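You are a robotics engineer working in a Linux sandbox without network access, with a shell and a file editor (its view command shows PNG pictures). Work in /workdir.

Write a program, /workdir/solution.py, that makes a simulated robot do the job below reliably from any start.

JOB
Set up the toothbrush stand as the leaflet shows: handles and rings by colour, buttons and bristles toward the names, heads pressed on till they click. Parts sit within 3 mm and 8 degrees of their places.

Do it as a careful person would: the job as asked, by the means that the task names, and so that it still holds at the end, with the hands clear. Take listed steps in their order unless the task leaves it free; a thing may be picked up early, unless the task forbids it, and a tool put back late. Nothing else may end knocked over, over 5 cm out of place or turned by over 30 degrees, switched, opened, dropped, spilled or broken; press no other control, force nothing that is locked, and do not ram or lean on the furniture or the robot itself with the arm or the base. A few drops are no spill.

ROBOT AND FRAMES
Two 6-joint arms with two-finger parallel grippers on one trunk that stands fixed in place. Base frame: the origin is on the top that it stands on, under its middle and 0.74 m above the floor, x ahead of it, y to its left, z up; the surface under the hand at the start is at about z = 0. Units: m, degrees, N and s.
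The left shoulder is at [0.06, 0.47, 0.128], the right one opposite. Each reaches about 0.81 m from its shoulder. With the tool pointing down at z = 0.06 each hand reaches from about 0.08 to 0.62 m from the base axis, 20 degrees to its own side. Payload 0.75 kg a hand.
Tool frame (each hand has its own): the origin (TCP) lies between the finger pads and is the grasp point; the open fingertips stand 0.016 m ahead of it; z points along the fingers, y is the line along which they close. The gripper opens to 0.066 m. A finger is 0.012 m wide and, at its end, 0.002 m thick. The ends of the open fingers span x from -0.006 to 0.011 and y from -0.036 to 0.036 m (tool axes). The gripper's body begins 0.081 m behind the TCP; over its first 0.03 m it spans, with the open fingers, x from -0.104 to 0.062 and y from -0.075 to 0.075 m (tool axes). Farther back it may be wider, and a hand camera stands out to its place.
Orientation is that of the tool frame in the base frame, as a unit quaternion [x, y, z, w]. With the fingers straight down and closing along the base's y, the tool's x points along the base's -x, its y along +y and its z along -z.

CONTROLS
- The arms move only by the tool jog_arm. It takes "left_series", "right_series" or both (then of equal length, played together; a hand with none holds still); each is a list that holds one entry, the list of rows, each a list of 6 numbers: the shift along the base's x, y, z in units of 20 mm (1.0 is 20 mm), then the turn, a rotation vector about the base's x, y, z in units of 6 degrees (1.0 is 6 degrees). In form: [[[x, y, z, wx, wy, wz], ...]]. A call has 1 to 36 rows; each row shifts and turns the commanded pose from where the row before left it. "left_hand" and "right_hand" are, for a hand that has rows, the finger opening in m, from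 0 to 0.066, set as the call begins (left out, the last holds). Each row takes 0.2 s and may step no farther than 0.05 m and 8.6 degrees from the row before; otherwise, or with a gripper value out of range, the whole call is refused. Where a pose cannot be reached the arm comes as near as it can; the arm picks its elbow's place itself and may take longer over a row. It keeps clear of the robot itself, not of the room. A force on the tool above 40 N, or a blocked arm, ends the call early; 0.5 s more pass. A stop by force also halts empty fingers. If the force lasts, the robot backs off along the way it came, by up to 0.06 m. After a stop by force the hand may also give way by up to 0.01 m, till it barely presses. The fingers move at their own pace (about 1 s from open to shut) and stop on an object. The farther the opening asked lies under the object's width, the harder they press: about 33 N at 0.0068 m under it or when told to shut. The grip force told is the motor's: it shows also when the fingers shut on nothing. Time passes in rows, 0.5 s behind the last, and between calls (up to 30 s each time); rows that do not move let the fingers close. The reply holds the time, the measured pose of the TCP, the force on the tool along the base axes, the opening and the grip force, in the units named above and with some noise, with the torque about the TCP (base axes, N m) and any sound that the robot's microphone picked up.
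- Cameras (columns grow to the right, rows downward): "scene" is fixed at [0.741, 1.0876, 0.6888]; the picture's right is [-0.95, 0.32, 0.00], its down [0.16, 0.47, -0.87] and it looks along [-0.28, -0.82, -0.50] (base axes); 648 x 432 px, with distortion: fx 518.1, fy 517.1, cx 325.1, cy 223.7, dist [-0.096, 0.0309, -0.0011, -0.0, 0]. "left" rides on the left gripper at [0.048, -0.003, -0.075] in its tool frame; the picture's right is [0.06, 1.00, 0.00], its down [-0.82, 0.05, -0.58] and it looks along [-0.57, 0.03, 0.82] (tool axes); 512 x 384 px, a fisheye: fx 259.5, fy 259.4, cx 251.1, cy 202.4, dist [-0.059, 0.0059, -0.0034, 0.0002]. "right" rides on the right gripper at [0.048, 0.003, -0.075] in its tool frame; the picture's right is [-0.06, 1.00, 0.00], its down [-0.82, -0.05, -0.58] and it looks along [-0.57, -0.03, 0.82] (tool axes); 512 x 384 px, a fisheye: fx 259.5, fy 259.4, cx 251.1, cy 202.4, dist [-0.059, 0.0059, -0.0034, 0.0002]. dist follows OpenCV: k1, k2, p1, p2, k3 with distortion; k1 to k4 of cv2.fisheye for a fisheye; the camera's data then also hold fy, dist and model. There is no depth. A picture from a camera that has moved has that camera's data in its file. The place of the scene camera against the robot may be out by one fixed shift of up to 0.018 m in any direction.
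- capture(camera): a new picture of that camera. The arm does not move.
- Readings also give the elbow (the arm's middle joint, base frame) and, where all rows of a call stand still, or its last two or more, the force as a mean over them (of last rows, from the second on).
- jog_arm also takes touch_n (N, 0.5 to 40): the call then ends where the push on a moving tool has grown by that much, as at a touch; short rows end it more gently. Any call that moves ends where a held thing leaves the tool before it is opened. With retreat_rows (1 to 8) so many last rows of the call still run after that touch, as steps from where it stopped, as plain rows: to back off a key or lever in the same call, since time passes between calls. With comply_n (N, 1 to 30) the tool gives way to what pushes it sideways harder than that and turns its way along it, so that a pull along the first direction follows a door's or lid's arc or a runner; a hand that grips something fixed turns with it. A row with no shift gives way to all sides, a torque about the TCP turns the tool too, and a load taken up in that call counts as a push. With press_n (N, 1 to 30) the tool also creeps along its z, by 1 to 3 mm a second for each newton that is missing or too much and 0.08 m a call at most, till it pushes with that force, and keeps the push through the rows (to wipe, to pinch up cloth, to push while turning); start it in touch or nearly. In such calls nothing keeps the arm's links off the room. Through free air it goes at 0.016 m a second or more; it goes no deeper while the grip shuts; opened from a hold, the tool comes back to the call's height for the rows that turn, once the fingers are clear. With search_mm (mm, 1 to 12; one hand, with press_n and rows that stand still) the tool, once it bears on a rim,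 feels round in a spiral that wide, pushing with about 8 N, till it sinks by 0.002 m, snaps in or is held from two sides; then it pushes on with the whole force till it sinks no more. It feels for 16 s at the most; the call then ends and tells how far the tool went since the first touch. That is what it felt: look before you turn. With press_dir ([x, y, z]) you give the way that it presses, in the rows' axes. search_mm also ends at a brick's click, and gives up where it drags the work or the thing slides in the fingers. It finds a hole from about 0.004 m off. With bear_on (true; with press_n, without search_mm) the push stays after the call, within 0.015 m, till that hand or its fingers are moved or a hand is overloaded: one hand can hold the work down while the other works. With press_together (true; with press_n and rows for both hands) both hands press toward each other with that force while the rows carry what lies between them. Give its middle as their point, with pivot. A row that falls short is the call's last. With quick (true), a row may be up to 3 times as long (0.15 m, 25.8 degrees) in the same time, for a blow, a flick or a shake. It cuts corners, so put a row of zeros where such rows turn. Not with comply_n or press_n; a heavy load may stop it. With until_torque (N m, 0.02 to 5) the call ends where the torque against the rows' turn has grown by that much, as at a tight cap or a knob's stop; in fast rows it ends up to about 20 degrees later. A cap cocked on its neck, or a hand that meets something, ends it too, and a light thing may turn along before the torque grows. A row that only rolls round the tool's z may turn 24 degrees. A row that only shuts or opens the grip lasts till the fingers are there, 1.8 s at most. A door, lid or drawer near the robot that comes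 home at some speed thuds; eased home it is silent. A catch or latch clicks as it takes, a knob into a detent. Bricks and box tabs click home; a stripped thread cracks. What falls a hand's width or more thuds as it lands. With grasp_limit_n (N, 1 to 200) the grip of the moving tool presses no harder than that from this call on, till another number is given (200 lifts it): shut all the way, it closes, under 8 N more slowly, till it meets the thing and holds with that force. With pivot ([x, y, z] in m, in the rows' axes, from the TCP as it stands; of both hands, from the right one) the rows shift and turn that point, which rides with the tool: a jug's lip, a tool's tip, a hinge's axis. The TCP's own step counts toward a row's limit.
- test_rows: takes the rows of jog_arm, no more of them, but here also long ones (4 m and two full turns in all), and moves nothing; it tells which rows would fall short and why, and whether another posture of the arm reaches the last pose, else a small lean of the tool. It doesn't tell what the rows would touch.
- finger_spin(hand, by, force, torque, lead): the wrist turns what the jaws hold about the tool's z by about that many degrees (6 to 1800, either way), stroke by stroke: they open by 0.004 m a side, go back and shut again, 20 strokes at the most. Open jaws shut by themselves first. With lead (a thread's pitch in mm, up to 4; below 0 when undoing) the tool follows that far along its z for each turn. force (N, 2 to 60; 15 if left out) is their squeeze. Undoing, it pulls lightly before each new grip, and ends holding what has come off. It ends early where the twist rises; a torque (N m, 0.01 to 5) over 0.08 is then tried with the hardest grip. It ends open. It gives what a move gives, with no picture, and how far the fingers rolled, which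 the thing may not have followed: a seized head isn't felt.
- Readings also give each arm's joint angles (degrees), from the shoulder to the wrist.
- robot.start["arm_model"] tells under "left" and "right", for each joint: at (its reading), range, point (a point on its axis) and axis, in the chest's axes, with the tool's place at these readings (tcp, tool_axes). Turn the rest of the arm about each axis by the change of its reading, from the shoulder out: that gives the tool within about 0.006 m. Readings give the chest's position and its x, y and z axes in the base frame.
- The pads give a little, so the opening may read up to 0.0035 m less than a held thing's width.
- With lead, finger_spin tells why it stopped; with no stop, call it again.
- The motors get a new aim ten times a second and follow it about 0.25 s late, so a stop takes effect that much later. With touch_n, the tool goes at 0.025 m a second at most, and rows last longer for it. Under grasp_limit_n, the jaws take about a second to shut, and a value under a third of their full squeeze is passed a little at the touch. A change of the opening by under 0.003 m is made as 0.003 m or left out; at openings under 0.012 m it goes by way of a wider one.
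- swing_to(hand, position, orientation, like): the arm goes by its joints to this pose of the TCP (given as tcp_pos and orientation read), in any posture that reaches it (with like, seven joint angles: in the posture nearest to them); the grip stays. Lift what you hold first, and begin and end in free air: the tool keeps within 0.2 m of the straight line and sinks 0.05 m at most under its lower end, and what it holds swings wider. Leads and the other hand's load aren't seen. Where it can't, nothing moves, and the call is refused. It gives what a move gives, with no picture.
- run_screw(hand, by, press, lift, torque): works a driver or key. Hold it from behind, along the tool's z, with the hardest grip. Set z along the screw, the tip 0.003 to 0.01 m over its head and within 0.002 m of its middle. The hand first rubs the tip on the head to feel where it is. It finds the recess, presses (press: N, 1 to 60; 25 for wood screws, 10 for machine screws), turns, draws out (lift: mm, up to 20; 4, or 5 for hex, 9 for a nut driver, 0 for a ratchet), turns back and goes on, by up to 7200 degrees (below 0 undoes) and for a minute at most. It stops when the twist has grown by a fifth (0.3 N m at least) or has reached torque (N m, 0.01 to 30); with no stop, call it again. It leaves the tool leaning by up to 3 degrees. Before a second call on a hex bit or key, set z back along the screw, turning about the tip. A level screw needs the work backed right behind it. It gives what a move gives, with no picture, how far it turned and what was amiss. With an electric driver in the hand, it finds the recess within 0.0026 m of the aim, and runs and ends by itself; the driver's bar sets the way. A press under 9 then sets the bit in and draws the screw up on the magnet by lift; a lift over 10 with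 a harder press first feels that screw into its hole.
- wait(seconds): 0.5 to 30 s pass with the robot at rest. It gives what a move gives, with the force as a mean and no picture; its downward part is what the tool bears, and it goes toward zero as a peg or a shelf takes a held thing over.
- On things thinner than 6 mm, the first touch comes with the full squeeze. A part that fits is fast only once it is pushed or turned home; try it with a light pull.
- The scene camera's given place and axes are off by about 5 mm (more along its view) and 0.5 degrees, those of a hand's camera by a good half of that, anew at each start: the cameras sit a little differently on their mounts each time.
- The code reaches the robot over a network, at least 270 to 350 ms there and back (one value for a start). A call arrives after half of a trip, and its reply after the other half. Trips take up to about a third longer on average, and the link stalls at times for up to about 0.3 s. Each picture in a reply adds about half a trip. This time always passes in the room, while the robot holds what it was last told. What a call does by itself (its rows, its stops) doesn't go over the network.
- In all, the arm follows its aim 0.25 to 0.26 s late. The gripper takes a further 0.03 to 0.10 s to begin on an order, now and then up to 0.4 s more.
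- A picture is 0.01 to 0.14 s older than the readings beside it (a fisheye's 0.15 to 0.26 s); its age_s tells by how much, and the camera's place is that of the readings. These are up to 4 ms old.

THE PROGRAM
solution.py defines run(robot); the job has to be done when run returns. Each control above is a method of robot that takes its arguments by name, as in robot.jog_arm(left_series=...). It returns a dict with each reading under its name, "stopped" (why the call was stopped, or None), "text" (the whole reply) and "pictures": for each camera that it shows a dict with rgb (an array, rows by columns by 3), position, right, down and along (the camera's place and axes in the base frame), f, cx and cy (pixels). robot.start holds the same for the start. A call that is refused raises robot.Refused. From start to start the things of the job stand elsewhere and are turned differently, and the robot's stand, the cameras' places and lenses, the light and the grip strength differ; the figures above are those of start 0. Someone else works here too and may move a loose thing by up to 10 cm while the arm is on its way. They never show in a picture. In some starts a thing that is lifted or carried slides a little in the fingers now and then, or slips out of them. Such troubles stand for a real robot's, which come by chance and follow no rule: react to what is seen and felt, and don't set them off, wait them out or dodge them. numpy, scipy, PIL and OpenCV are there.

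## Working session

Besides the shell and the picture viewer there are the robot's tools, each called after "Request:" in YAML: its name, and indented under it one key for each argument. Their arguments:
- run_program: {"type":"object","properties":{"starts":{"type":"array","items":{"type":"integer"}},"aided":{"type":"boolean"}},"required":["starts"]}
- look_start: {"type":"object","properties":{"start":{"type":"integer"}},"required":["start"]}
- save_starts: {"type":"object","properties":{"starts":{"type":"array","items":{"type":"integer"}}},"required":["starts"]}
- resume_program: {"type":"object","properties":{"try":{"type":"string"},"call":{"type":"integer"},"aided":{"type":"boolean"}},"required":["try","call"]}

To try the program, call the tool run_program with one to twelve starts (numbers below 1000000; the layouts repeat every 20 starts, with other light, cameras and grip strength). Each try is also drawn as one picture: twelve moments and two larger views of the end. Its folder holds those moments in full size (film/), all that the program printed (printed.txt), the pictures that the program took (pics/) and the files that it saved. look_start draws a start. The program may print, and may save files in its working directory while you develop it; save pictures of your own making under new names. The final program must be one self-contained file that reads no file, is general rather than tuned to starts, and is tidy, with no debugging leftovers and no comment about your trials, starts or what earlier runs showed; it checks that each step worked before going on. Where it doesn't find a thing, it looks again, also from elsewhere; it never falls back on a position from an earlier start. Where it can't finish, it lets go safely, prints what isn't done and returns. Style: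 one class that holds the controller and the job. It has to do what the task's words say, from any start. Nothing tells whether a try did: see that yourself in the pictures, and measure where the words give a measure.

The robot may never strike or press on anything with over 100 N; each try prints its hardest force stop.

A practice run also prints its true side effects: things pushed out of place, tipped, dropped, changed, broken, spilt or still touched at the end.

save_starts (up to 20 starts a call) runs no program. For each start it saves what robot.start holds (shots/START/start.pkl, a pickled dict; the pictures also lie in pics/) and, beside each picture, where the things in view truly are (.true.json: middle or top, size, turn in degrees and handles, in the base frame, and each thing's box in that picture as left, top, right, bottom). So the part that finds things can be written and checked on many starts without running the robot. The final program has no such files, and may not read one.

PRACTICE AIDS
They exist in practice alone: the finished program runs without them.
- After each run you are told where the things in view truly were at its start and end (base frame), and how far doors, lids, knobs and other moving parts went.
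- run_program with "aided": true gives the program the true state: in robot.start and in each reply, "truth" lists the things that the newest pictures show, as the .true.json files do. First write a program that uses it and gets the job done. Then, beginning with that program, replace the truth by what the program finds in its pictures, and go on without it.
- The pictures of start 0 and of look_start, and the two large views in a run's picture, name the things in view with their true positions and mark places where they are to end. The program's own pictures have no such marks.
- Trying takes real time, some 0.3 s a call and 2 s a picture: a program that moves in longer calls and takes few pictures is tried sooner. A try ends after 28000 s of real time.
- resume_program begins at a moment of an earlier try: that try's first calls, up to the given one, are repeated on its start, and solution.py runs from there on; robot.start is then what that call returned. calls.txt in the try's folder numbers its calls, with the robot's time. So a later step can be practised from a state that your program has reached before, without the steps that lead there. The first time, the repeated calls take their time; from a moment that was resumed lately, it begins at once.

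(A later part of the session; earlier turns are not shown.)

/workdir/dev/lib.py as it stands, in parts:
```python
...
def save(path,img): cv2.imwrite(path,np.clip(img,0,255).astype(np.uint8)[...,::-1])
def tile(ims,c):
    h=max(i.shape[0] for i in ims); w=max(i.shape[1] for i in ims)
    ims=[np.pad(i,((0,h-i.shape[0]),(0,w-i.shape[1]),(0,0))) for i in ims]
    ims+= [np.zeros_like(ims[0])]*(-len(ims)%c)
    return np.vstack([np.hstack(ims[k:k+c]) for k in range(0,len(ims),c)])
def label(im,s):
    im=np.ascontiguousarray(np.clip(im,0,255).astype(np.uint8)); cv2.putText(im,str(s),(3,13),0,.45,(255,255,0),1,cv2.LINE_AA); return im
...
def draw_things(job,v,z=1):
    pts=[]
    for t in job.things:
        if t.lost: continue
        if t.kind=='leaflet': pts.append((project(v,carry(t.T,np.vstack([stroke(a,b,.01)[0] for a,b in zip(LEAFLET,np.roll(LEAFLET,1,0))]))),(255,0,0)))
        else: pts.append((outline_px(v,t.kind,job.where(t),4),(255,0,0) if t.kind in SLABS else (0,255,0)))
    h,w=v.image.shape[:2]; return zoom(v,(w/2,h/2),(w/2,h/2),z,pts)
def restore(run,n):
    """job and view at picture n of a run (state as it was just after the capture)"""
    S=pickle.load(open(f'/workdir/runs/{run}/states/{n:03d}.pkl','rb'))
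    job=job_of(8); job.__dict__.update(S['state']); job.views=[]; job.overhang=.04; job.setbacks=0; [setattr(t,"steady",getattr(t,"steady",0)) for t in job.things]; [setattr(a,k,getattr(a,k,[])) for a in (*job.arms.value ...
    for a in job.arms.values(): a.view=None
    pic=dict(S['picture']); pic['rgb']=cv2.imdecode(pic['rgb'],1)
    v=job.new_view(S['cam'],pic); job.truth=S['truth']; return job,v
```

```bash
cd /workdir && sed -n '136,192p' runs/023_start92/trace.txt | cut -c1-260; cat dev/trace.py | head -120
```

```text
   in_place thand False [171.7  -3.9   0.2 -11.4] 3 e[1,5,-1]y1
   plan thand left final pitch 15 w 0.028 worth 1.50
171 [417s] pick thand 
   #51 l leaf:T bloc:F thand:F(0.73,0.72,0.78,100,5)e[0,5,-1]y0
   #52 l leaf:T bloc:F thand:F(0.73,0.78,0.86,124,2)e[0,5,-1]y0
   #53 l leaf:T bloc:T thand:F(0.70,0.86,0.86,133,2)e[0,5,-1]y0
   shut 0.0268 27.4
   #54 l leaf:T bloc:T thand*:G(0.76,0.66,0.35,58,-1)e[1,5,20]y3
   plan thand* left final pitch 15 w None worth 1.10
183 [434s] fit_in thand*  
   #55 l stan:F(0.42,0.96,0.99,127,1)e[5,3,0]y1 leaf:T boar:T bloc:T thand*:G(0.75,0.76,0.46,75,-1)e[0,4,21]y2t9/9
   #56 l stan:F(0.35,0.99,0.84,83,6)e[5,3,0]y1 leaf:T thand*:T(0.70,0.81,0.51,82,-1)e[1,2,21]y2t0/5 bhand:T
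188 [451s] feel_in thand* 
   #57 l stan:F(0.38,0.95,0.85,95,3)e[5,3,0]y1 leaf:T thand*:G(0.69,0.78,0.37,61,-1)e[0,-1,20]y2t1/9 bhand:T
SETBACK 189 the teal handle has moved in the fingers
189 [453s] recover
189 [453s] bring thand*
   plan thand* left relay [0.39 0.48] pitch 15 w None worth 0.70
189 [454s] set_down thand* 
   #58 l bloc:F thand*:G(0.72,0.67,0.47,75,-1)e[1,2,21]y3t1/10
   #59 l bloc:F thand*:G(0.72,0.61,0.34,55,-1)e[3,1,19]y3t2/14
SETBACK 198 something is in the left hand's way
198 [483s] recover
198 [483s] bring thand*
   plan thand* left relay [0.23 0.57] pitch 15 w None worth 0.70
198 [484s] set_down thand* 
   #60 l thand*:G(0.77,0.69,0.45,71,-1)e[-5,6,21]y4t1/7
   #61 l thand*:G(0.72,0.67,0.43,68,-1)e[-3,8,20]y3t2/11
   TEXT 204 ['stopped in row 8 (left hand): the force on the tool passed its limit at 43 N (the readings are from after the stop); the commanded pose is now the measured one']
SETBACK 204 the left arm was stopped: stopped in row 8 (left hand): the force on the tool passed its limit at 43 N (the readings are from after the stop); the commanded pose is now the measured one
204 [499s] recover
204 [499s] bring thand*
   plan thand* left relay [0.45 0.46] pitch 15 w None worth 0.70
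204 [500s] set_down thand* 
   #62 l stan:F(0.32,1.00,1.00,76,3)e[5,3,0]y1 thand*:G(0.77,0.59,0.38,61,-1)e[-8,4,17]y5t1/15
   #63 l stan:F(0.38,1.00,1.00,79,1)e[5,3,0]y1 thand*:G(0.76,0.61,0.39,63,-1)e[-8,3,17]y4t1/16
SETBACK 213 something is in the left hand's way
213 [523s] recover
213 [523s] bring thand*
   plan thand* left relay [0.46 0.43] pitch 15 w None worth 0.70
213 [524s] set_down thand* 
   #64 l bloc:F thand*:G(0.76,0.59,0.25,41,-1)e[-5,15,16]y4t1/16
   #65 l bloc:F thand*:G(0.76,0.58,0.29,47,-1)e[-5,14,16]y4t1/15
SETBACK 222 something is in the left hand's way
222 [545s] recover
222 [545s] bring thand*
   plan thand* left relay [0.27 0.46] pitch 15 w None worth 0.70
222 [546s] set_down thand* 
   #66 l thand*:G(0.74,0.54,0.29,46,-1)e[5,12,16]y4t1/22
   #67 l bloc:T thand*:G(0.73,0.49,0.28,45,-1)e[5,11,17]y4t1/23
   TEXT 231 ['stopped in row 4 (left hand): the held thing left the tool; the commanded pose is now the measured one']
SETBACK 231 the left arm was stopped: stopped in row 4 (left hand): the held thing left the tool; the commanded pose is now the measured one
231 [566s] put_aside thand*
   plan thand* left relay [0.28 0.58] pitch 15 w None worth 0.70
231 [567s] set_down thand* 
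SETBACK 232 the teal handle slipped out
232 [570s] recover


# ---- dev: tracing of the whole job
import functools, traceback, os, copy
def _truth_for(job, thing):
    L = [t for t in job.robot.last_truth if kind_of(t) == thing.kind and (thing.kind not in ('handle', 'ring') or t['name'].startswith(thing.hue))]
    c = carry(job.where(thing), [0, 0, LENGTH.get(thing.kind, 0) / 2])
    return min(L, key=lambda t: np.linalg.norm(np.array(t['centre']) - c), default=None), c
def _err(job, thing):
    t, c = _truth_for(job, thing); T = job.where(thing)
    if not t: return ''
    if thing.kind == 'head': c = carry(T, [0, -.0025, .04])
    if thing.kind in SLABS: c = carry(T, [0, 0, SLABS[thing.kind][2] / 2])
    if thing.kind == 'handle': c = carry(T, [0, 0, .074])
    if thing.kind == 'leaflet': c = c + .133 * UP
    s = 'e%s' % ((c - t['centre']) * 1e3).round().astype(int).tolist()
    if thing.kind in FACED + ('stand',): s += 'y%.0f' % (wrap(yaw_of(T) - t['yaw'] * DEG) / DEG)
    if t['tilt'] > 1 or tilt_of(T) > 2 * DEG: s += 't%.0f/%d' % (tilt_of(T) / DEG, t['tilt'])
    return s.replace(' ', '')
def _short(job, t): return (t.hue[0] if t.kind in ('handle', 'ring') else '') + t.kind[:4] + (str(job.heads.index(t)) if t.kind == 'head' else '') + '*' * bool(t.hand)
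def _arg(job, a):
    if isinstance(a, str): return a
    if isinstance(a, Record) and hasattr(a, 'kind'): return _short(job, a)
    return ''
def _wrap(name, after=None):
    inner = getattr(ToothbrushJob, name)
    def f(job, *a, **k):
        if not after: LOG('%d [%ds] %s' % (len(job.robot.log), time.time() - _T0, name), *[_arg(job, x) for x in a])
        r = inner(job, *a, **k)
        if after: after(job, r, *a, **k)
        return r
    setattr(ToothbrushJob, name, f)
_T0 = time.time(); _N = [0]
for _n in ('survey', 'calibrate', 'bring', 'study', 'pick', 'let_go', 'set_down', 'fit_in', 'feel_in', 'press_home', 'recover', 'put_aside'): _wrap(_n)
def _plan(job, p, part, *a, **k):
    LOG('   plan', _short(job, part), p.hand, 'final' if p.final else 'perch' if p.seated else 'relay %s' % p.target[:2, 3].round(3), 'pitch', round(np.arccos(np.clip(-p.G[2, 2], -1, 1)) / DEG * (-1 if p.G[2, 0] > 0 else 1)), 'w', p.width, 'worth %.2f' % p.worth)
_wrap('plan', _plan)
_wrap('find', lambda job, r, t, views: LOG('   find', _short(job, t), r, len(views), 'score %.2f' % job._score, t.T[:3, 3].round(3), _err(job, t) if r else ''))
_wrap('search', lambda job, r, *a: setattr(job, '_score', r[1]))
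def _facing(job, r, view, t, miss, spread): job._faces.append('%s:%+.0f~%.1f%s' % (_short(job, t), miss / DEG, spread / DEG, '' if r else '!'))
_wrap('take_facing', _facing)
_wrap('face_head', lambda job, r, views, h: LOG('   face_head %.2f' % r, _err(job, h)))
def _snap(job, camera):
    _N[0] += 1; os.makedirs('states', exist_ok=True)
    arms = {h: Record(**{k: v for k, v in vars(a).items() if k != 'view'}) for h, a in job.arms.items()}
    S = {k: v for k, v in vars(job).items() if k not in ('robot', 'views', 'arms', 'reading')}; S['arms'] = arms; S['reading'] = {k: v for k, v in job.reading.items() if k != 'pictures'}
    pic = dict(job.robot.picture); pic['rgb'] = cv2.imencode('.png', np.asarray(pic['rgb']))[1]
    pickle.dump(dict(state=S, cam=camera, picture=pic, truth=job.robot.last_truth, call=len(job.robot.log)), open('states/%03d.pkl' % _N[0], 'wb'))
_wrap('capture', lambda job, v, camera: _snap(job, camera))
_track = ToothbrushJob.track
def _tracked(job, view, *wanted):
    job._faces = []
    for t in job.things: t.report = ()
    try: _track(job, view, *wanted)
    finally:
        out = []
        for t in job.things:
            if t.verdict != HIDDEN or t in wanted or t.hand:
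                main = t in wanted or t.hand or t.kind == 'stand' or t.verdict == GONE
                rep = ','.join('%.2f' % x if i < 3 else '%d' % x for i, x in enumerate(t.report))
                out.append('%s:%s' % (_short(job, t), t.verdict[0].upper()) + ('(%s)%s' % (rep, _err(job, t)) if main else ''))
        LOG('   #%d %s' % (_N[0], view.name[0]), *out, *job._faces)
ToothbrushJob.track = _tracked
def _line(job, r, hand, T, point=PAD, step=0, force=0, touching=False, **k):
    part = job.arms[hand].load
    if touching and part and job.offset(part)[0] < .01:
        o = job.offset(part); LOG('      %d touch F%d aside %s above %.1f lean %.1f yaw %.1f miss %s' % (len(job.robot.log), force, (job.aside(part)[:2] * 1e3).round(1), o[1] * 1e3, o[2] / DEG, o[3] / DEG, (job.miss(hand, T, point) * 1e3).round(1)), job.reading[hand + '_ft_force'], job.reading[hand + '_gripper_width'])
_wrap('line', _line)
_wrap('fingers', lambda job, r, hand, w, *a: w == 0 and LOG('   shut', job.arms[hand].opening, job.reading[hand + '_finger_force']))
_study = ToothbrushJob.study
def _studied(job, part):
    _study(job, part); LOG('   in_place', _short(job, part), job.in_place(part), (np.array(job.offset(part)) * [1e3, 1e3, 57.3, 57.3]).round(1), part.facing, _err(job, part))
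ToothbrushJob.study = _studied
class Abort(BaseException): pass
_SB = []
def _note(job, e):
    LOG('SETBACK', len(job.robot.log), e); _SB.append(str(e)[:40])
    if not isinstance(e, Setback): LOG(traceback.format_exc()); _SB.append('EXC')
    if len(_SB) > MAX_SETBACKS: raise Abort
ToothbrushJob.note = _note
MAX_SETBACKS = 16
def run(robot):
    robot = Tap(robot); job = ToothbrushJob(robot); job._faces = []
    try: job.do_job()
    except Abort: print('aborted')
    except Exception:
        LOG(traceback.format_exc()); print(traceback.format_exc()[-300:])
    LOG('END', len(robot.log), _N[0], '%ds' % (time.time() - _T0)); print(len(robot.log), _N[0], '%ds' % (time.time() - _T0), _SB[:6])
    pickle.dump(robot.log, open('log.pkl', 'wb'))
```

```bash
cd /workdir && cat dev/lib.py; ls runs/023_start92 runs/023_start92/states | head -20
```

```text
import os,sys,pickle,json,glob,time
import numpy as np
_src=''.join(open(f).read() for f in sorted(glob.glob('/workdir/src/*.py')))+open('/workdir/dev/aid.py').read().replace("open('trace.txt', 'w')","sys.stdout")
_f='/tmp/_sol%d.py'%(hash(_src)%1000*0+os.getpid()%4); open(_f,'w').write(_src)
exec(compile(_src,_f,'exec'))
def start_of(i): return pickle.load(open(f'/workdir/shots/{i}/start.pkl','rb'))
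def truth_of(i,cams=('scene','left','right')):
    out=[]
    for c in cams:
        for t in json.load(open(f'/workdir/shots/{i}/pics/000_{c}.true.json'))['things']:
            if not any(t['name']==o['name'] and t['centre']==o['centre'] for o in out): out.append(t)
    return out
def job_of(i):
    class R: start=start_of(i); Refused=Exception
    return ToothbrushJob(R)
def save(path,img): cv2.imwrite(path,np.clip(img,0,255).astype(np.uint8)[...,::-1])
def tile(ims,c):
    h=max(i.shape[0] for i in ims); w=max(i.shape[1] for i in ims)
    ims=[np.pad(i,((0,h-i.shape[0]),(0,w-i.shape[1]),(0,0))) for i in ims]
    ims+= [np.zeros_like(ims[0])]*(-len(ims)%c)
    return np.vstack([np.hstack(ims[k:k+c]) for k in range(0,len(ims),c)])
def label(im,s):
    im=np.ascontiguousarray(np.clip(im,0,255).astype(np.uint8)); cv2.putText(im,str(s),(3,13),0,.45,(255,255,0),1,cv2.LINE_AA); return im
def shot_view(s):
    v=Record(name=s['cam'],image=s['image'].astype(np.float32),T=s['T'],focal=s['focal'],centre=s['centre'],dist=s['dist'],fisheye=s['fisheye'])
    v.blocked=np.zeros(v.image.shape[:2],np.uint8); v.depth=v.blocked+9.; return v
def zoom(v,c,half,z,pts=()):
    x0,y0=int(c[0]-half[0]),int(c[1]-half[1])
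    M=np.array([[z,0,-x0*z+(z-1)/2],[0,z,-y0*z+(z-1)/2]],float)
    im=cv2.warpAffine(np.clip(v.image,0,255).astype(np.uint8),M,(int(2*half[0]*z),int(2*half[1]*z)),flags=cv2.INTER_CUBIC)
    for uv,col in pts:
        for p in np.reshape(uv,(-1,2)):
            q=M@np.r_[p,1]
            if np.abs(q).max()<5000: cv2.circle(im,(int(q[0]*8),int(q[1]*8)),8,col,-1,cv2.LINE_AA,3)
    return im
def outline_px(v,kind,T,px=2.5):
    eye=carry(inverse(T),v.T[:3,3]); return project(v,carry(T,outline(kind,eye,px*np.linalg.norm(eye)/v.focal[0])[0]))
def rect(v,T,half,z0,z1,res,grid=.005,facing=None):
    eye=carry(inverse(T),v.T[:3,3]); b=np.arctan2(eye[1],eye[0]) if facing is None else facing; side=np.array([-np.sin(b),np.cos(b),0])
    u=np.arange(-half,half,res); z=np.arange(z1,z0,-res)
    im=sample(v.image,project(v,carry(T,u[None,:,None]*side+z[:,None,None]*UP))); im=np.ascontiguousarray(np.clip(im*255/np.percentile(im,99.5),0,255).astype(np.uint8))
    for k in np.arange(np.ceil(z0/grid),z1/grid):
        r=int(round((z1-k*grid)/res)); im[min(r,len(im)-1),::4]=(255,0,0)
        if k%2==0: cv2.putText(im,'%d'%round(k*grid*1e3),(0,r),0,.4,(255,255,0))
    for k in np.arange(-2,3): 
        c=int(round((half+k*grid)/res))
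        if 0<=c<im.shape[1]: im[::4,c]=(255,0,0)
    return im
def shots(run): return pickle.load(open(f'/workdir/runs/{run}/log.pkl','rb'))['shots']
def fake_job(s):
    """a job whose arm stands as in this shot, with exact camera"""
    job=job_of(8); h=s['cam']; a=job.arms[h]; a.q=backward(h,s['tool']); a.opening=s['opening']; a.mount=inverse(s['tool'])@s['T']
    job.arms[HANDS[h=='left']].q=PARKED; job.covariance*=1e-3; T=s['T']
    v=job.new_view(h,dict(rgb=s['image'],position=T[:3,3],right=T[:3,0],down=T[:3,1],along=T[:3,2],f=s['focal'][0],fy=s['focal'][1],cx=s['centre'][0],cy=s['centre'][1],dist=s['dist'],model='fisheye'))
    return job,v
def kind_name(n): return n.split()[-1]
RECS=sorted(glob.glob('/workdir/runs/01[46]_start*/rec.pkl'))
def merged(lists):
    out=[]
    for L in lists:
        for t in L:
            if kind_of(t) and not any(t['name']==o['name'] and np.linalg.norm(np.subtract(t['centre'],o['centre']))<.01 for o in out): out.append(t)
    return out
def layout_truth(i):
    L=[truth_of(k) for k in (i%20,i%20+40)]
    for f in RECS:
        if int(f.split('start')[1].split('/')[0])%20==i%20: d=pickle.load(open(f,'rb')); L+=[x['truth'] for x in d['rec']]
    return merged(L)
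def rec_job(f):
    d=pickle.load(open(f,'rb'))
    class R: start=d['start']; Refused=Exception
    return ToothbrushJob(R),d['rec']
def replay(job,x):
    for h,(q,o) in x['stances'].items(): job.arms[h].q,job.arms[h].opening=q,o
    return job.new_view(x['cam'],x['picture'])
LT=pickle.load(open('/workdir/dev/layouts.pkl','rb'))
def true_things(i):
    j=job_of(8); j.things=[]; from_truth(j,LT[i%20]); return j.things
def err(t,T,i):
    c=carry(T,[0,0,LENGTH.get(t.kind,0)/2]); L=[o for o in true_things(i) if o.name==t.name]
    if not L: return 'tilt %.0f at %s (no truth)'%(tilt_of(T)/DEG,c.round(3))
    o=min(L,key=lambda o:np.linalg.norm((o.T[:3,3]-c)[:2])); y=wrap(yaw_of(T)-yaw_of(o.T))
    if t.kind in('block','board'): y=wrap(2*y)/2
    return '%.0fmm'%(np.linalg.norm((o.T[:3,3]-c)[:2])*1e3)+(' y%.0f'%(y/DEG) if t.kind not in PROFILES else ' t%.0f'%(tilt_of(T)/DEG)*int(tilt_of(T)>0))
def draw_things(job,v,z=1):
    pts=[]
    for t in job.things:
        if t.lost: continue
        if t.kind=='leaflet': pts.append((project(v,carry(t.T,np.vstack([stroke(a,b,.01)[0] for a,b in zip(LEAFLET,np.roll(LEAFLET,1,0))]))),(255,0,0)))
        else: pts.append((outline_px(v,t.kind,job.where(t),4),(255,0,0) if t.kind in SLABS else (0,255,0)))
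    h,w=v.image.shape[:2]; return zoom(v,(w/2,h/2),(w/2,h/2),z,pts)
def restore(run,n):
    """job and view at picture n of a run (state as it was just after the capture)"""
    S=pickle.load(open(f'/workdir/runs/{run}/states/{n:03d}.pkl','rb'))
    job=job_of(8); job.__dict__.update(S['state']); job.views=[]; job.overhang=.04; job.setbacks=0; [setattr(t,"steady",getattr(t,"steady",0)) for t in job.things]; [setattr(a,k,getattr(a,k,[])) for a in (*job.arms.values(),job.scene) for k in ("trail","barred","blues")]; [setattr(t,"excused",getattr(t,"excused",False)) for t in job.things]
    for a in job.arms.values(): a.view=None
    pic=dict(S['picture']); pic['rgb']=cv2.imdecode(pic['rgb'],1)
    v=job.new_view(S['cam'],pic); job.truth=S['truth']; return job,v
runs/023_start92:
calls.txt
film
film.png
log.pkl
pics
printed.txt
solution.py
states
trace.txt

runs/023_start92/states:
001.pkl
002.pkl
003.pkl
004.pkl
005.pkl
006.pkl
007.pkl
008.pkl
```

```bash
cd /workdir && cat > /tmp/v.py <<'E'
import sys; exec(open('/workdir/dev/lib.py').read())
run=sys.argv[1]; ims=[]
for n in sys.argv[2:]:
    job,v=restore(run,int(n)); ims.append(label(draw_things(job,v,1),n))
save('/tmp/v.png',tile(ims,min(3,len(ims))))
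E
OMP_NUM_THREADS=1 python /tmp/v.py 023_start92 53 54 55 56 57 46; sed -n '180,186p' runs/023_start92/calls.txt | cut -c1-200; grep -n "" runs/023_start92/calls.txt | sed -n '175,184p' | cut -c1-200
```

```text
180 559.0 s jog_arm
181 561.2 s jog_arm
182 565.2 s jog_arm
183 565.6 s capture
184 571.4 s jog_arm
185 571.8 s capture
186 577.3 s jog_arm
175:175 549.9 s capture
176:176 552.2 s jog_arm
177:177 552.5 s capture
178:178 556.2 s jog_arm
179:179 556.5 s capture
180:180 559.0 s jog_arm
181:181 561.2 s jog_arm
182:182 565.2 s jog_arm
183:183 565.6 s capture
184:184 571.4 s jog_arm
```

View /tmp/v.png

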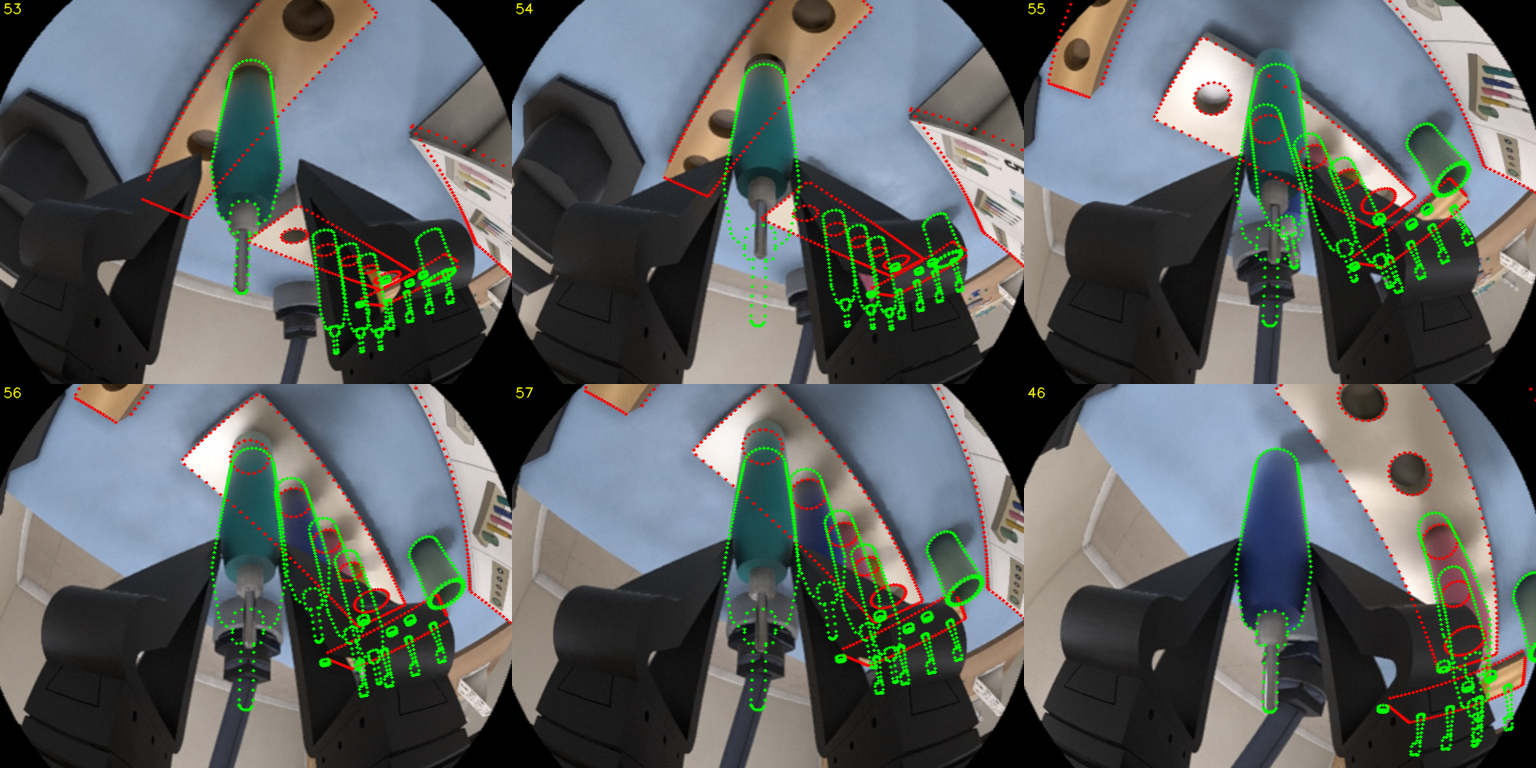

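```bash
cd /workdir && sed -n '457,503p;528,548p' runs/023_start92/trace.txt | cut -c1-230; tail -30 runs/023_start92/trace.txt | cut -c1-160
```

```text
   plan head2 left final pitch 30 w 0.011 worth 1.28
584 [1442s] pick head2 
   #168 l boar:F head3:F head2:F(0.85,0.09)e[7,4,0]y1 head2:+3~2.0
   #169 l boar:F head3:F head2:F(0.93,0.20)e[8,3,0]y1 head2:+0~2.0
   #170 l boar:F head3:F head2:F(1.00,0.88,0.87,112,3)e[8,3,0]y1
   shut 0.01 26.7
   #171 l boar:F head3:F head2*:F(0.82,0.99,0.79,83,2)e[7,3,0]y1
   plan head2* left final pitch 30 w None worth 1.10
599 [1472s] fit_in head2*  
   #172 l stan:F(0.26,1.00,1.00,73,1)e[4,3,0]y1 bloc:F thand:F bhand:F(0.45,0.69,0.93,80,7)e[3,3,0]y-0 phand:F bring:F pring:F head1:F head0:T head2*:F(0.77,1.00,0.83,86,0)e[2,4,0]y1t5/5
   #173 l stan:F(0.24,1.00,1.00,52,0)e[4,3,0]y1 bloc:F bhand:F(0.36,0.78,0.75,52,5)e[3,3,0]y-0 head1:F head2*:F()e[4,2,-5]y3t18/21 head1:-0~2.0
   #174 l stan:F(0.32,0.99,0.99,100,1)e[4,3,0]y1 boar:F bloc:T bhand:F(0.41,0.66,0.91,63,6)e[3,3,0]y-0 bring:F head1:F head0:F head2*:F(0.82,0.95,0.80,83,2)e[2,3,-5]y1t1/3 head1:+5~2.0
608 [1516s] feel_in head2* 
   #175 l stan:F(0.31,0.99,1.00,101,1)e[4,4,0]y1 boar:F bloc:T bhand:F(0.45,0.65,0.89,63,9)e[3,3,0]y-0 bring:F head1:F head0:F head2*:F(0.87,0.99,0.80,85,0)e[2,3,-6]y1t1/3
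      611 touch F0 aside [1.2 0.3] above 15.4 lean 0.2 yaw 0.2 miss [1.2 0.3 0.9] [4.4, -6.6, 2.4] 0.01
      612 touch F0 aside [ 0.6 -1.1] above 14.4 lean 0.4 yaw 0.3 miss [-0.6 -1.4  6. ] [-2.9, 4.1, 6.8] 0.01
   #176 l stan:F(0.33,0.99,1.00,106,0)e[4,4,0]y1 boar:F bloc:T thand:F bhand:F(0.45,0.65,0.93,64,11)e[4,4,0]y-0 phand:F tring:F bring:F pring:F head1:F head0:F head2*:F(0.86,0.96,0.83,86,0)e[2,3,-5]y1t0/3
613 [1527s] press_home head2*  
      614 touch F8 aside [-1.1 -1.4] above 14.5 lean 1.0 yaw 0.1 miss [-1.7 -1.5  7.1] [-1.1, 3.3, 13.2] 0.01
      615 touch F12 aside [ 1.2 -1. ] above 14.4 lean 0.8 yaw 0.3 miss [ 0.6 -1.2  6.9] [2.4, -3.3, 17.7] 0.01
      616 touch F16 aside [-0.4 -1.3] above 14.3 lean 1.0 yaw 0.4 miss [-1.  -1.4  6.9] [-1.6, 2.7, 18.1] 0.01
      617 touch F20 aside [ 0.4 -1.3] above 14.3 lean 1.1 yaw 0.2 miss [-0.2 -1.5  7. ] [-0.6, 1.8, 19.2] 0.01
      618 touch F24 aside [ 0.3 -1.3] above 14.3 lean 1.2 yaw -0.2 miss [-0.4 -1.4  7. ] [-2.0, 4.7, 21.6] 0.01
      619 touch F28 aside [-0.1 -0.7] above 14.3 lean 1.2 yaw -0.2 miss [-0.7 -0.8  6.9] [-3.5, 4.2, 23.2] 0.01
      620 touch F32 aside [ 0.3 -0.9] above 14.2 lean 1.0 yaw 0.5 miss [-0.4 -1.   6.9] [-2.1, 4.0, 23.9] 0.01
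      621 touch F36 aside [ 0.3 -1.1] above 14.2 lean 1.1 yaw 0.1 miss [-0.4 -1.2  7. ] [-0.2, 1.2, 28.6] 0.01
      622 touch F40 aside [ 0.1 -1.1] above 14.0 lean 1.2 yaw 0.0 miss [-0.5 -1.3  6.8] [-3.0, 5.4, 28.7] 0.01
      623 touch F44 aside [ 0.4 -1.6] above 13.9 lean 1.2 yaw -0.1 miss [-0.2 -1.7  6.8] [-1.7, 2.7, 31.8] 0.01
623 [1563s] let_go head2*   bhand
      624 touch F0 aside [ 0.  -0.5] above 14.3 lean 1.2 yaw -0.2 miss [-0.3  0.9  0.5] [-1.7, 1.7, -0.7] 0.01
   #177 l stan:F(0.31,1.00,1.00,92,1)e[4,4,0]y1 boar:F bloc:T head1:F head0:F head2:G(0.94,0.16)e[4,58,8]y2 head1:+3~2.0
627 [1571s] study head2
   #178 l stan:F(0.44,1.00,1.00,110,1)e[5,4,0]y1 leaf:T boar:F head1:T head0:F head2:T(0.71,0.94,0.44,24,-1)e[4,58,8]y2
   #179 l leaf:T bloc:F head1:F head2:T(0.74,0.84,0.28,21,-1)e[4,58,8]y2 head1:-4~2.0
   #180 l stan:F(0.28,1.00,0.98,58,1)e[4,4,0]y1 leaf:T bloc:T head1:T head0:T head2:T(0.72,0.73,0.35,30,-1)e[4,58,8]y2
   #181 l stan:F(0.28,1.00,1.00,98,1)e[4,4,0]y1 boar:F bloc:T thand:F bhand:F phand:F yhand:F tring:F bring:F pring:F yring:F head1:F head0:F head2:G(0.52,0.47,0.25,23,-1)e[3,58,8]y2
SETBACK 636 something is not where it was
636 [1587s] recover
636 [1587s] bring head2
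   find head2 False 1 score 0.43 [0.174 0.134 0.146] 
   find head2 False 2 score 0.46 [0.174 0.134 0.146] 
   find head2 True 3 score 0.76 [0.233 0.236 0.007] e[-3,2,-2]y61t90/91
642 [1601s] study head2
   #184 l leaf:T head2:T(0.74,0.99,0.44,59,-1)e[-3,2,-2]y61t90/91
   #185 l bloc:T head2:T(0.63,0.93,0.51,40,-1)e[-3,2,-2]y61t90/91
   find head2 True 2 score 0.90 [0.244 0.168 0.007] e[-1,13,-1]y-153t90/91
   in_place head2 False [  77.9 -131.4   93.4 -139.2] 0 e[1,4,-3]y-152t93/91
   in_place head3 False [ 452.  -127.7    0.2    6.9] 2 e[9,4,0]y1
   plan head3 right relay [0.28 0.04] pitch 10 w 0.011 worth 1.02
646 [1616s] pick head3 
   #186 r stan:F(0.37,1.00,1.00,100,0)e[4,4,0]y1 boar:F head3:F(0.95,0.30)e[9,4,0]y0 head3:-2~2.0
   #187 r stan:F(0.29,0.97,1.00,89,0)e[4,4,0]y1 boar:F head3:F(0.59,0.54)e[9,4,0]y0
   #188 r boar:F head3:F(0.87,0.56)e[9,4,0]y0 head3:+0~2.0
   shut 0.01 26.6
   #189 r stan:F(0.26,0.96,1.00,87,1)e[4,4,0]y1 boar:F head3*:F(0.67,0.23)e[8,4,0]y0 head3*:+1~2.0
   plan head3* right relay [ 0.15 -0.18] pitch 11 w None worth 0.70
663 [1646s] set_down head3* 
   #190 r boar:F cup:F head3*:F(0.60,0.19)e[7,4,0]y0 head3*:+2~2.0
   #191 r boar:F cup:F head3*:F(0.52,0.17)e[8,4,-1]y-0
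SETBACK 671 something is in the right hand's way
671 [1665s] recover
672 [1667s] bring head3*
   plan head3* right relay [ 0.2  -0.18] pitch 11 w None worth 0.69
672 [1668s] set_down head3* 
   #192 r boar:F cup:F head3*:F()e[7,4,-1]y1t4/6
   #193 r boar:F cup:F head3*:F(0.88,0.98,0.93,90,0)e[7,4,0]y1t2/2
SETBACK 680 something is in the right hand's way
680 [1690s] recover
   #188 r boar:F head3:F(0.87,0.56)e[9,4,0]y0 head3:+0~2.0
   shut 0.01 26.6
   #189 r stan:F(0.26,0.96,1.00,87,1)e[4,4,0]y1 boar:F head3*:F(0.67,0.23)e[8,4,0]y0 head3*:+1~2.0
   plan head3* right relay [ 0.15 -0.18] pitch 11 w None worth 0.70
663 [1646s] set_down head3* 
   #190 r boar:F cup:F head3*:F(0.60,0.19)e[7,4,0]y0 head3*:+2~2.0
   #191 r boar:F cup:F head3*:F(0.52,0.17)e[8,4,-1]y-0
SETBACK 671 something is in the right hand's way
671 [1665s] recover
672 [1667s] bring head3*
   plan head3* right relay [ 0.2  -0.18] pitch 11 w None worth 0.69
672 [1668s] set_down head3* 
   #192 r boar:F cup:F head3*:F()e[7,4,-1]y1t4/6
   #193 r boar:F cup:F head3*:F(0.88,0.98,0.93,90,0)e[7,4,0]y1t2/2
SETBACK 680 something is in the right hand's way
680 [1690s] recover
681 [1692s] bring head3*
   plan head3* right relay [ 0.17 -0.19] pitch 14 w None worth 0.65
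681 [1694s] set_down head3* 
   #194 r boar:F cup:F head3*:F(0.43,0.22)e[6,7,2]y1t3/2
   #195 r boar:F cup:F head3*:F(0.36,0.22)e[6,7,2]y1t1/3
SETBACK 689 something is in the right hand's way
689 [1713s] recover
690 [1714s] bring head3*
   plan head3* right relay [ 0.25 -0.17] pitch 12 w None worth 0.70
690 [1716s] set_down head3* 
   #196 r boar:F bloc:T head3*:F(0.54,0.06)e[6,1,-2]y-0t5/1
   #197 r boar:F bloc:T cup:F head3*:F(0.56,0.06)e[7,0,-1]y-0t0/6
SETBACK 698 something is in the right hand's way
END 698 197 1736s
```

```bash
cd /workdir && cat dev/calls.py; sed -n 1,60p dev/aid.py; OMP_NUM_THREADS=1 python /tmp/v.py 023_start92 172 173 174 190 191 193
```

```text
import pickle,sys,numpy as np
L=pickle.load(open(f'/workdir/runs/{sys.argv[1]}/log.pkl','rb'))
for i in range(int(sys.argv[2])-1,int(sys.argv[3])):
    n,kw,r,_=L[i]
    if n!='jog_arm': print(i+1,n,kw.get('camera','')); continue
    h='left' if 'left_series' in kw else 'right'; rows=np.array(kw[h+'_series'][0])
    extra=[l[:230] for l in r['text'].split('\n') if not l.startswith(('clock','left_','right_','chest','left joints allow','right joints allow','stops so far', 'hardest press'))]
    print(i+1,h[0],len(rows),r[h+'_tcp_pos'],np.array(r[h+'_joint angles'])[[0,1,3,4,5,6]].round().astype(int),r[h+'_ft_force'],r[h+'_gripper_width'],*extra)


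# ================= development only =================
import pickle, sys, time
np.set_printoptions(precision=4, suppress=True, linewidth=170)
class Tap:
    def __init__(s, robot):
        s.r = robot; s.start = robot.start; s.Refused = robot.Refused; s.log = []; s.truth = {}; s.note(robot.start); s.tag = ''
        if len(s.start.get('pictures') or {}) < 3:
            s.start = dict(robot.wait(seconds=.5)); s.start['pictures'] = {}; s.start['truth'] = []
            for c in ('scene', 'left', 'right'):
                r = robot.capture(camera=c); s.start['pictures'][c] = r['pictures'][c]
                s.start['truth'] += [t for t in r.get('truth', []) if not any(o['name'] == t['name'] and o['centre'] == t['centre'] for o in s.start['truth'])]
    def note(s, r):
        s.last_truth = r.get('truth', [])
    def __getattr__(s, name):
        def f(**kw):
            r = getattr(s.r, name)(**kw); s.log.append((name, kw, {k: v for k, v in r.items() if k != 'pictures'}, s.tag))
            if 'truth' in r: s.note(r)
            if name == 'capture': s.picture = r['pictures'][kw['camera']]
            if name == 'jog_arm':
                extra = [l for l in r['text'].split('\n') if not l.startswith(('clock', 'left_', 'right_', 'chest', 'left joints allow', 'right joints allow', 'stops so far', 'hardest press'))]
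                if extra: LOG('   TEXT', len(s.log), extra)
            return r
        return f
_logf = open('trace.txt', 'w')
def LOG(*a):
    print(*a, file=_logf, flush=True)
KIND = {'stand': 'stand', 'handle block': 'block', 'peg board': 'board', 'leaflet': 'leaflet', 'brush handle': 'handle', 'marker ring': 'ring', 'brush head': 'head', 'rinse cup': 'cup'}
def kind_of(t):
    return next((v for k, v in KIND.items() if t['name'].endswith(k)), None)
def from_truth(job, truth):
    for t in truth:
        k = kind_of(t)
        if not k: continue
        c = np.array(t['centre']); c[2] = t['foot_top_z'][0]; T = upright(c, t['yaw'] * DEG)
        if k == 'head': T = T @ pose([0, 0.0025, 0])
        job.reset(job.new_thing(k, t['name'].split()[0] if k in ('handle', 'ring') else None), T, [.0005, .0005, .0001, .001, .001, .006])
    kinds = [t.kind for t in job.things]
    if 'block' not in kinds:
        H = [t for t in job.things if t.kind == 'handle']; P = np.array([t.T[:3, 3] for t in H]); d = np.linalg.svd(P - P.mean(0))[2][0]
        job.reset(job.new_thing('block'), upright(P.mean(0) * [1, 1, 0], np.arctan2(d[1], d[0]) + np.pi / 2), [.002] * 6)
    if 'board' not in kinds:
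        H = [t for t in job.things if t.kind == 'head']; P = np.array([t.T[:3, 3] for t in H])
        job.reset(job.new_thing('board'), upright(P.mean(0) * [1, 1, 0], yaw_of(H[0].T)) @ pose([-0.028, 0, 0]), [.002] * 6)
def tr(job, name, near=None):
    L = [t for t in job.robot.last_truth if name in t['name']]
    if near is not None: L = sorted(L, key=lambda t: np.linalg.norm(np.array(t['centre']) - near))[:1]
    return [(t['centre'], t['yaw'], t['tilt'], t['foot_top_z']) for t in L]
MM = np.array([1e3, 1e3, 1e3, 57.3, 57.3, 57.3])
```

View /tmp/v.png

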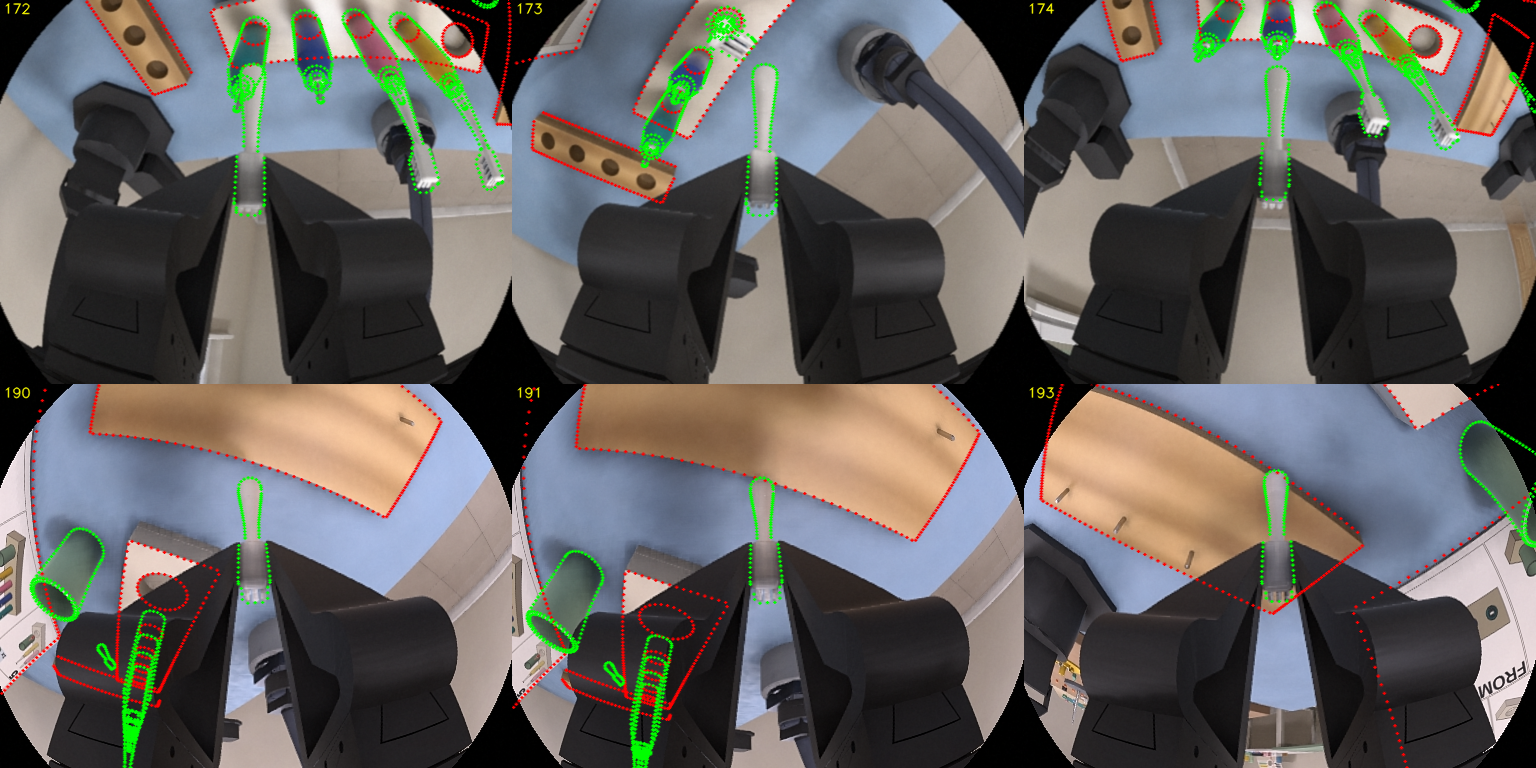

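```bash
cd /workdir && sed -n '462,478p;540,580p' runs/023_start85/trace.txt | cut -c1-200 | sed 's/stan:[^ ]* //; s/leaf:. //; s/bloc:. //; s/boar:. //'
```

```text
   #182 l head1:F(0.94,0.32)e[3,-1,0]y1 head2:F head1:-1~2.0
   #183 l cup:F head1:F(0.97,0.99,0.86,98,3)e[3,-1,0]y1 head2:F
   #184 l cup:F head1:F(0.86,1.00,0.88,117,6)e[3,-1,0]y1 head2:F
   shut 0.0099 32.6
   #185 l cup:F head1*:F()e[1,-2,-2]y-1t5/0
   plan head1* left relay [ 0.41 -0.11] pitch 34 w None worth 0.70
643 [1473s] set_down head1* 
   #186 l bhand:F phand:F pring:F head1*:F(0.78,0.99,0.88,92,2)e[-1,-2,-3]y-1t1/5
   #187 l bhand:F phand:F head1*:F(0.77,0.99,0.87,90,0)e[-1,-2,-2]y-1t0/5
651 [1494s] let_go head1*  
   #188 l thand:F bhand:F phand:F pring:F head1:G(0.94,0.27)e[-34,26,34]y-72t0/91
655 [1501s] study head1
   #189 r head1:G(1.00,0.48,0.27,29,-1)e[-34,26,34]y-72t0/91
SETBACK 659 something is not where it was
659 [1512s] recover
659 [1512s] bring head1
   find head1 True 1 score 0.83 [ 0.431 -0.11   0.007] e[4,-6,3]y93t90/91
745 [1703s] study head2
   in_place head2 False [ 264.4 -127.     0.2  -58. ] 2 e[2,4,0]y1
   plan head2 left final pitch 30 w 0.0086 worth 0.67
745 [1703s] pick head2 
   #216 l cup:F head3:F head2:F(0.88,0.30)e[3,-1,0]y0 head2:-1~2.0
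   #217 l cup:F head3:F head2:F(0.91,0.99,0.85,105,4)e[2,-1,0]y0
   #218 l cup:F head3:F head2:F(0.94,0.99,0.74,118,6)e[2,-2,0]y1
   shut 0.011 32.8
   #219 l cup:F head3:F head2*:F()e[2,-5,-4]y2t4/4
   plan head2* left final pitch 30 w None worth 1.10
759 [1728s] fit_in head2*  
   #220 l bhand:F phand:F(0.45,1.00,0.90,87,7)e[0,-3,0]y1 bring:F pring:F head1:F head2*:F(0.68,0.74,0.77,100,1)e[2,-5,-4]y2
   #221 l bhand:F phand:F(0.45,1.00,0.84,86,2)e[0,-3,0]y0 bring:F pring:F head2*:F(0.55,0.69,0.83,109,1)e[2,-5,-4]y2t3/4 phand:-1~3.2 bhand:-3~5.5
   #222 l bhand:F phand:F(0.45,1.00,0.80,71,6)e[0,-3,0]y0 bring:F pring:F head1:F head2*:F(0.65,0.80,0.78,101,0)e[2,-5,-3]y2
766 [1751s] feel_in head2* 
   #223 l bhand:F phand:F(0.45,1.00,0.63,59,2)e[0,-3,0]y0 bring:F pring:F head2*:F(0.65,0.80,0.77,100,0)e[2,-5,-3]y2
      771 touch F0 aside [ 0.3 -1.4] above 15.9 lean 0.8 yaw 0.2 miss [ 0.4 -1.4  1.4] [8.1, -9.7, 7.4] 0.011
      772 touch F0 aside [ 1.4 -3. ] above 16.1 lean 0.2 yaw 0.2 miss [ 1.1 -1.6  7.3] [7.8, -8.4, 8.1] 0.011
      773 touch F0 aside [ 0.5 -1.6] above 22.1 lean 0.2 yaw 0.2 miss [-0.9  1.4 -2.4] [-4.3, 5.8, -4.8] 0.011
   #224 l bhand:F phand:F(0.45,1.00,0.61,55,1)e[0,-3,0]y0 bring:F pring:F head2*:F(0.67,0.74,0.75,98,1)e[3,-4,-3]y2
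      776 touch F0 aside [ 0.7 -0.3] above 16.0 lean 0.6 yaw -0.1 miss [ 1.  -0.4  1.5] [7.0, -7.7, 5.5] 0.011
      777 touch F0 aside [ 2.  -1.6] above 16.0 lean 0.4 yaw 0.3 miss [ 1.3 -1.3  7. ] [7.6, -10.0, 8.5] 0.011
      778 touch F0 aside [ 1.5 -0.8] above 24.3 lean 0.5 yaw 0.2 miss [-0.4  0.9 -0.2] [-6.4, 6.9, -4.4] 0.011
   #225 l bhand:F phand:F(0.57,0.99,0.84,83,11)e[0,-3,1]y0t4/0 bring:F pring:F head2*:F(0.61,0.71,0.75,98,0)e[2,-5,-3]y2
      781 touch F0 aside [-1.9  2.3] above 13.3 lean 0.1 yaw 0.6 miss [-0.5  1.5 -1.3] [2.6, -1.7, 0.4] 0.011
      782 touch F0 aside [-2.4  4.2] above -0.1 lean 0.6 yaw 0.7 miss [-0.2  1.6 -6.7] [6.7, -6.7, 1.3] 0.011
782 [1804s] press_home head2*  
      783 touch F8 aside [-2.8  4. ] above -6.3 lean 0.4 yaw 0.2 miss [-1.   1.8 -4.7] [4.9, -6.3, 7.6] 0.011
      784 touch F12 aside [-5.2  6.8] above -7.4 lean 1.1 yaw 0.2 miss [-3.4  4.7 -6.1] [-4.9, 5.3, 1.3] 0.011
      786 touch F20 aside [-4.9  6.6] above -7.9 lean 0.8 yaw 0.3 miss [-3.1  4.5 -6.5] [0.2, -0.1, 8.3] 0.011
792 [1888s] let_go head2*   phand
   #226 l phand:F yhand:F pring:F yring:F head0:F head1:F head2:T phand:+8~6.8
796 [1902s] study head2
   #227 r head0:F head1:T head2:T(0.76,0.70,0.48,45,-1)e[-51,32,1]y1t5/0 head0:+3~2.0
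   #228 r head0:F head1:F head2:F(0.26,0.08)e[-50,29,0]y1t4/0 head1:-0~2.0
   #229 r head1:F head2:T(0.37,0.99,0.59,23,-1)e[-50,29,0]y1t4/0
   #230 r head2:G(0.92,0.35,0.22,29,-1)e[-50,29,0]y1t4/0
SETBACK 805 something is not where it was
805 [1923s] recover
805 [1923s] bring head2
   find stan True 1 score 0.69 [0.458 0.005 0.   ] e[-4,1,0]y3
```

```bash
cd /workdir && for r in runs/02[0-3]_start*; do [ -f $r/trace.txt ] && echo $r $(awk '/feel_in head/{f=1} f&&/touch F0/{a=$0} /press_home head/{if(f){match(a,/above [-0-9.]+/); printf "%s ", substr(a,RSTART+6,RLENGTH-6)}; f=0}' $r/trace.txt) '| handles' $(awk '/feel_in .hand/{f=1} f&&/touch F0/{a=$0} /press_home .hand/{if(f){match(a,/above [-0-9.]+/); printf "%s ", substr(a,RSTART+6,RLENGTH-6)}; f=0}' $r/trace.txt)  '| rings' $(awk '/feel_in .ring/{f=1} f&&/touch F0/{a=$0} /press_home .ring/{if(f){match(a,/above [-0-9.]+/); printf "%s ", substr(a,RSTART+6,RLENGTH-6)}; f=0}' $r/trace.txt) '| cup' $(awk '/feel_in cup/{f=1} f&&/touch F0/{a=$0} /press_home cup/{if(f){match(a,/above [-0-9.]+/); printf "%s ", substr(a,RSTART+6,RLENGTH-6)}; f=0}' $r/trace.txt); done
```

```text
runs/020_start60 14.1 11.7 14.1 9.3 | handles 1.3 0.5 0.1 0.1 | rings 0.1 0.0 -0.2 -0.0 | cup 1.7
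runs/020_start68 12.2 5.7 11.8 | handles 1.0 -0.4 5.0 2.7 | rings -0.5 -0.3 -1.2 -0.6 | cup
runs/022_start69 | handles 2.4 0.8 -0.3 0.0 | rings -0.6 -0.3 -4.6 | cup
runs/022_start88 6.6 4.9 6.3 12.4 | handles 0.5 0.5 0.3 2.2 | rings -0.4 0.0 -1.7 -0.8 | cup 1.9
runs/023_start82 12.5 4.8 5.7 4.9 | handles 0.6 0.4 0.1 -0.3 | rings -1.2 0.0 0.2 -0.5 | cup 1.4
runs/023_start83 12.1 11.4 8.8 8.7 | handles 0.5 -0.3 0.2 0.5 | rings -0.0 -2.0 -0.3 -0.4 | cup 1.8
runs/023_start85 13.1 11.8 -0.1 14.1 | handles 4.1 -0.2 1.1 -0.4 | rings -0.4 2.1 -0.2 0.2 | cup
runs/023_start92 11.5 6.7 14.4 | handles 0.3 0.1 -0.3 0.1 | rings -1.2 -0.6 -0.8 -0.4 | cup
```

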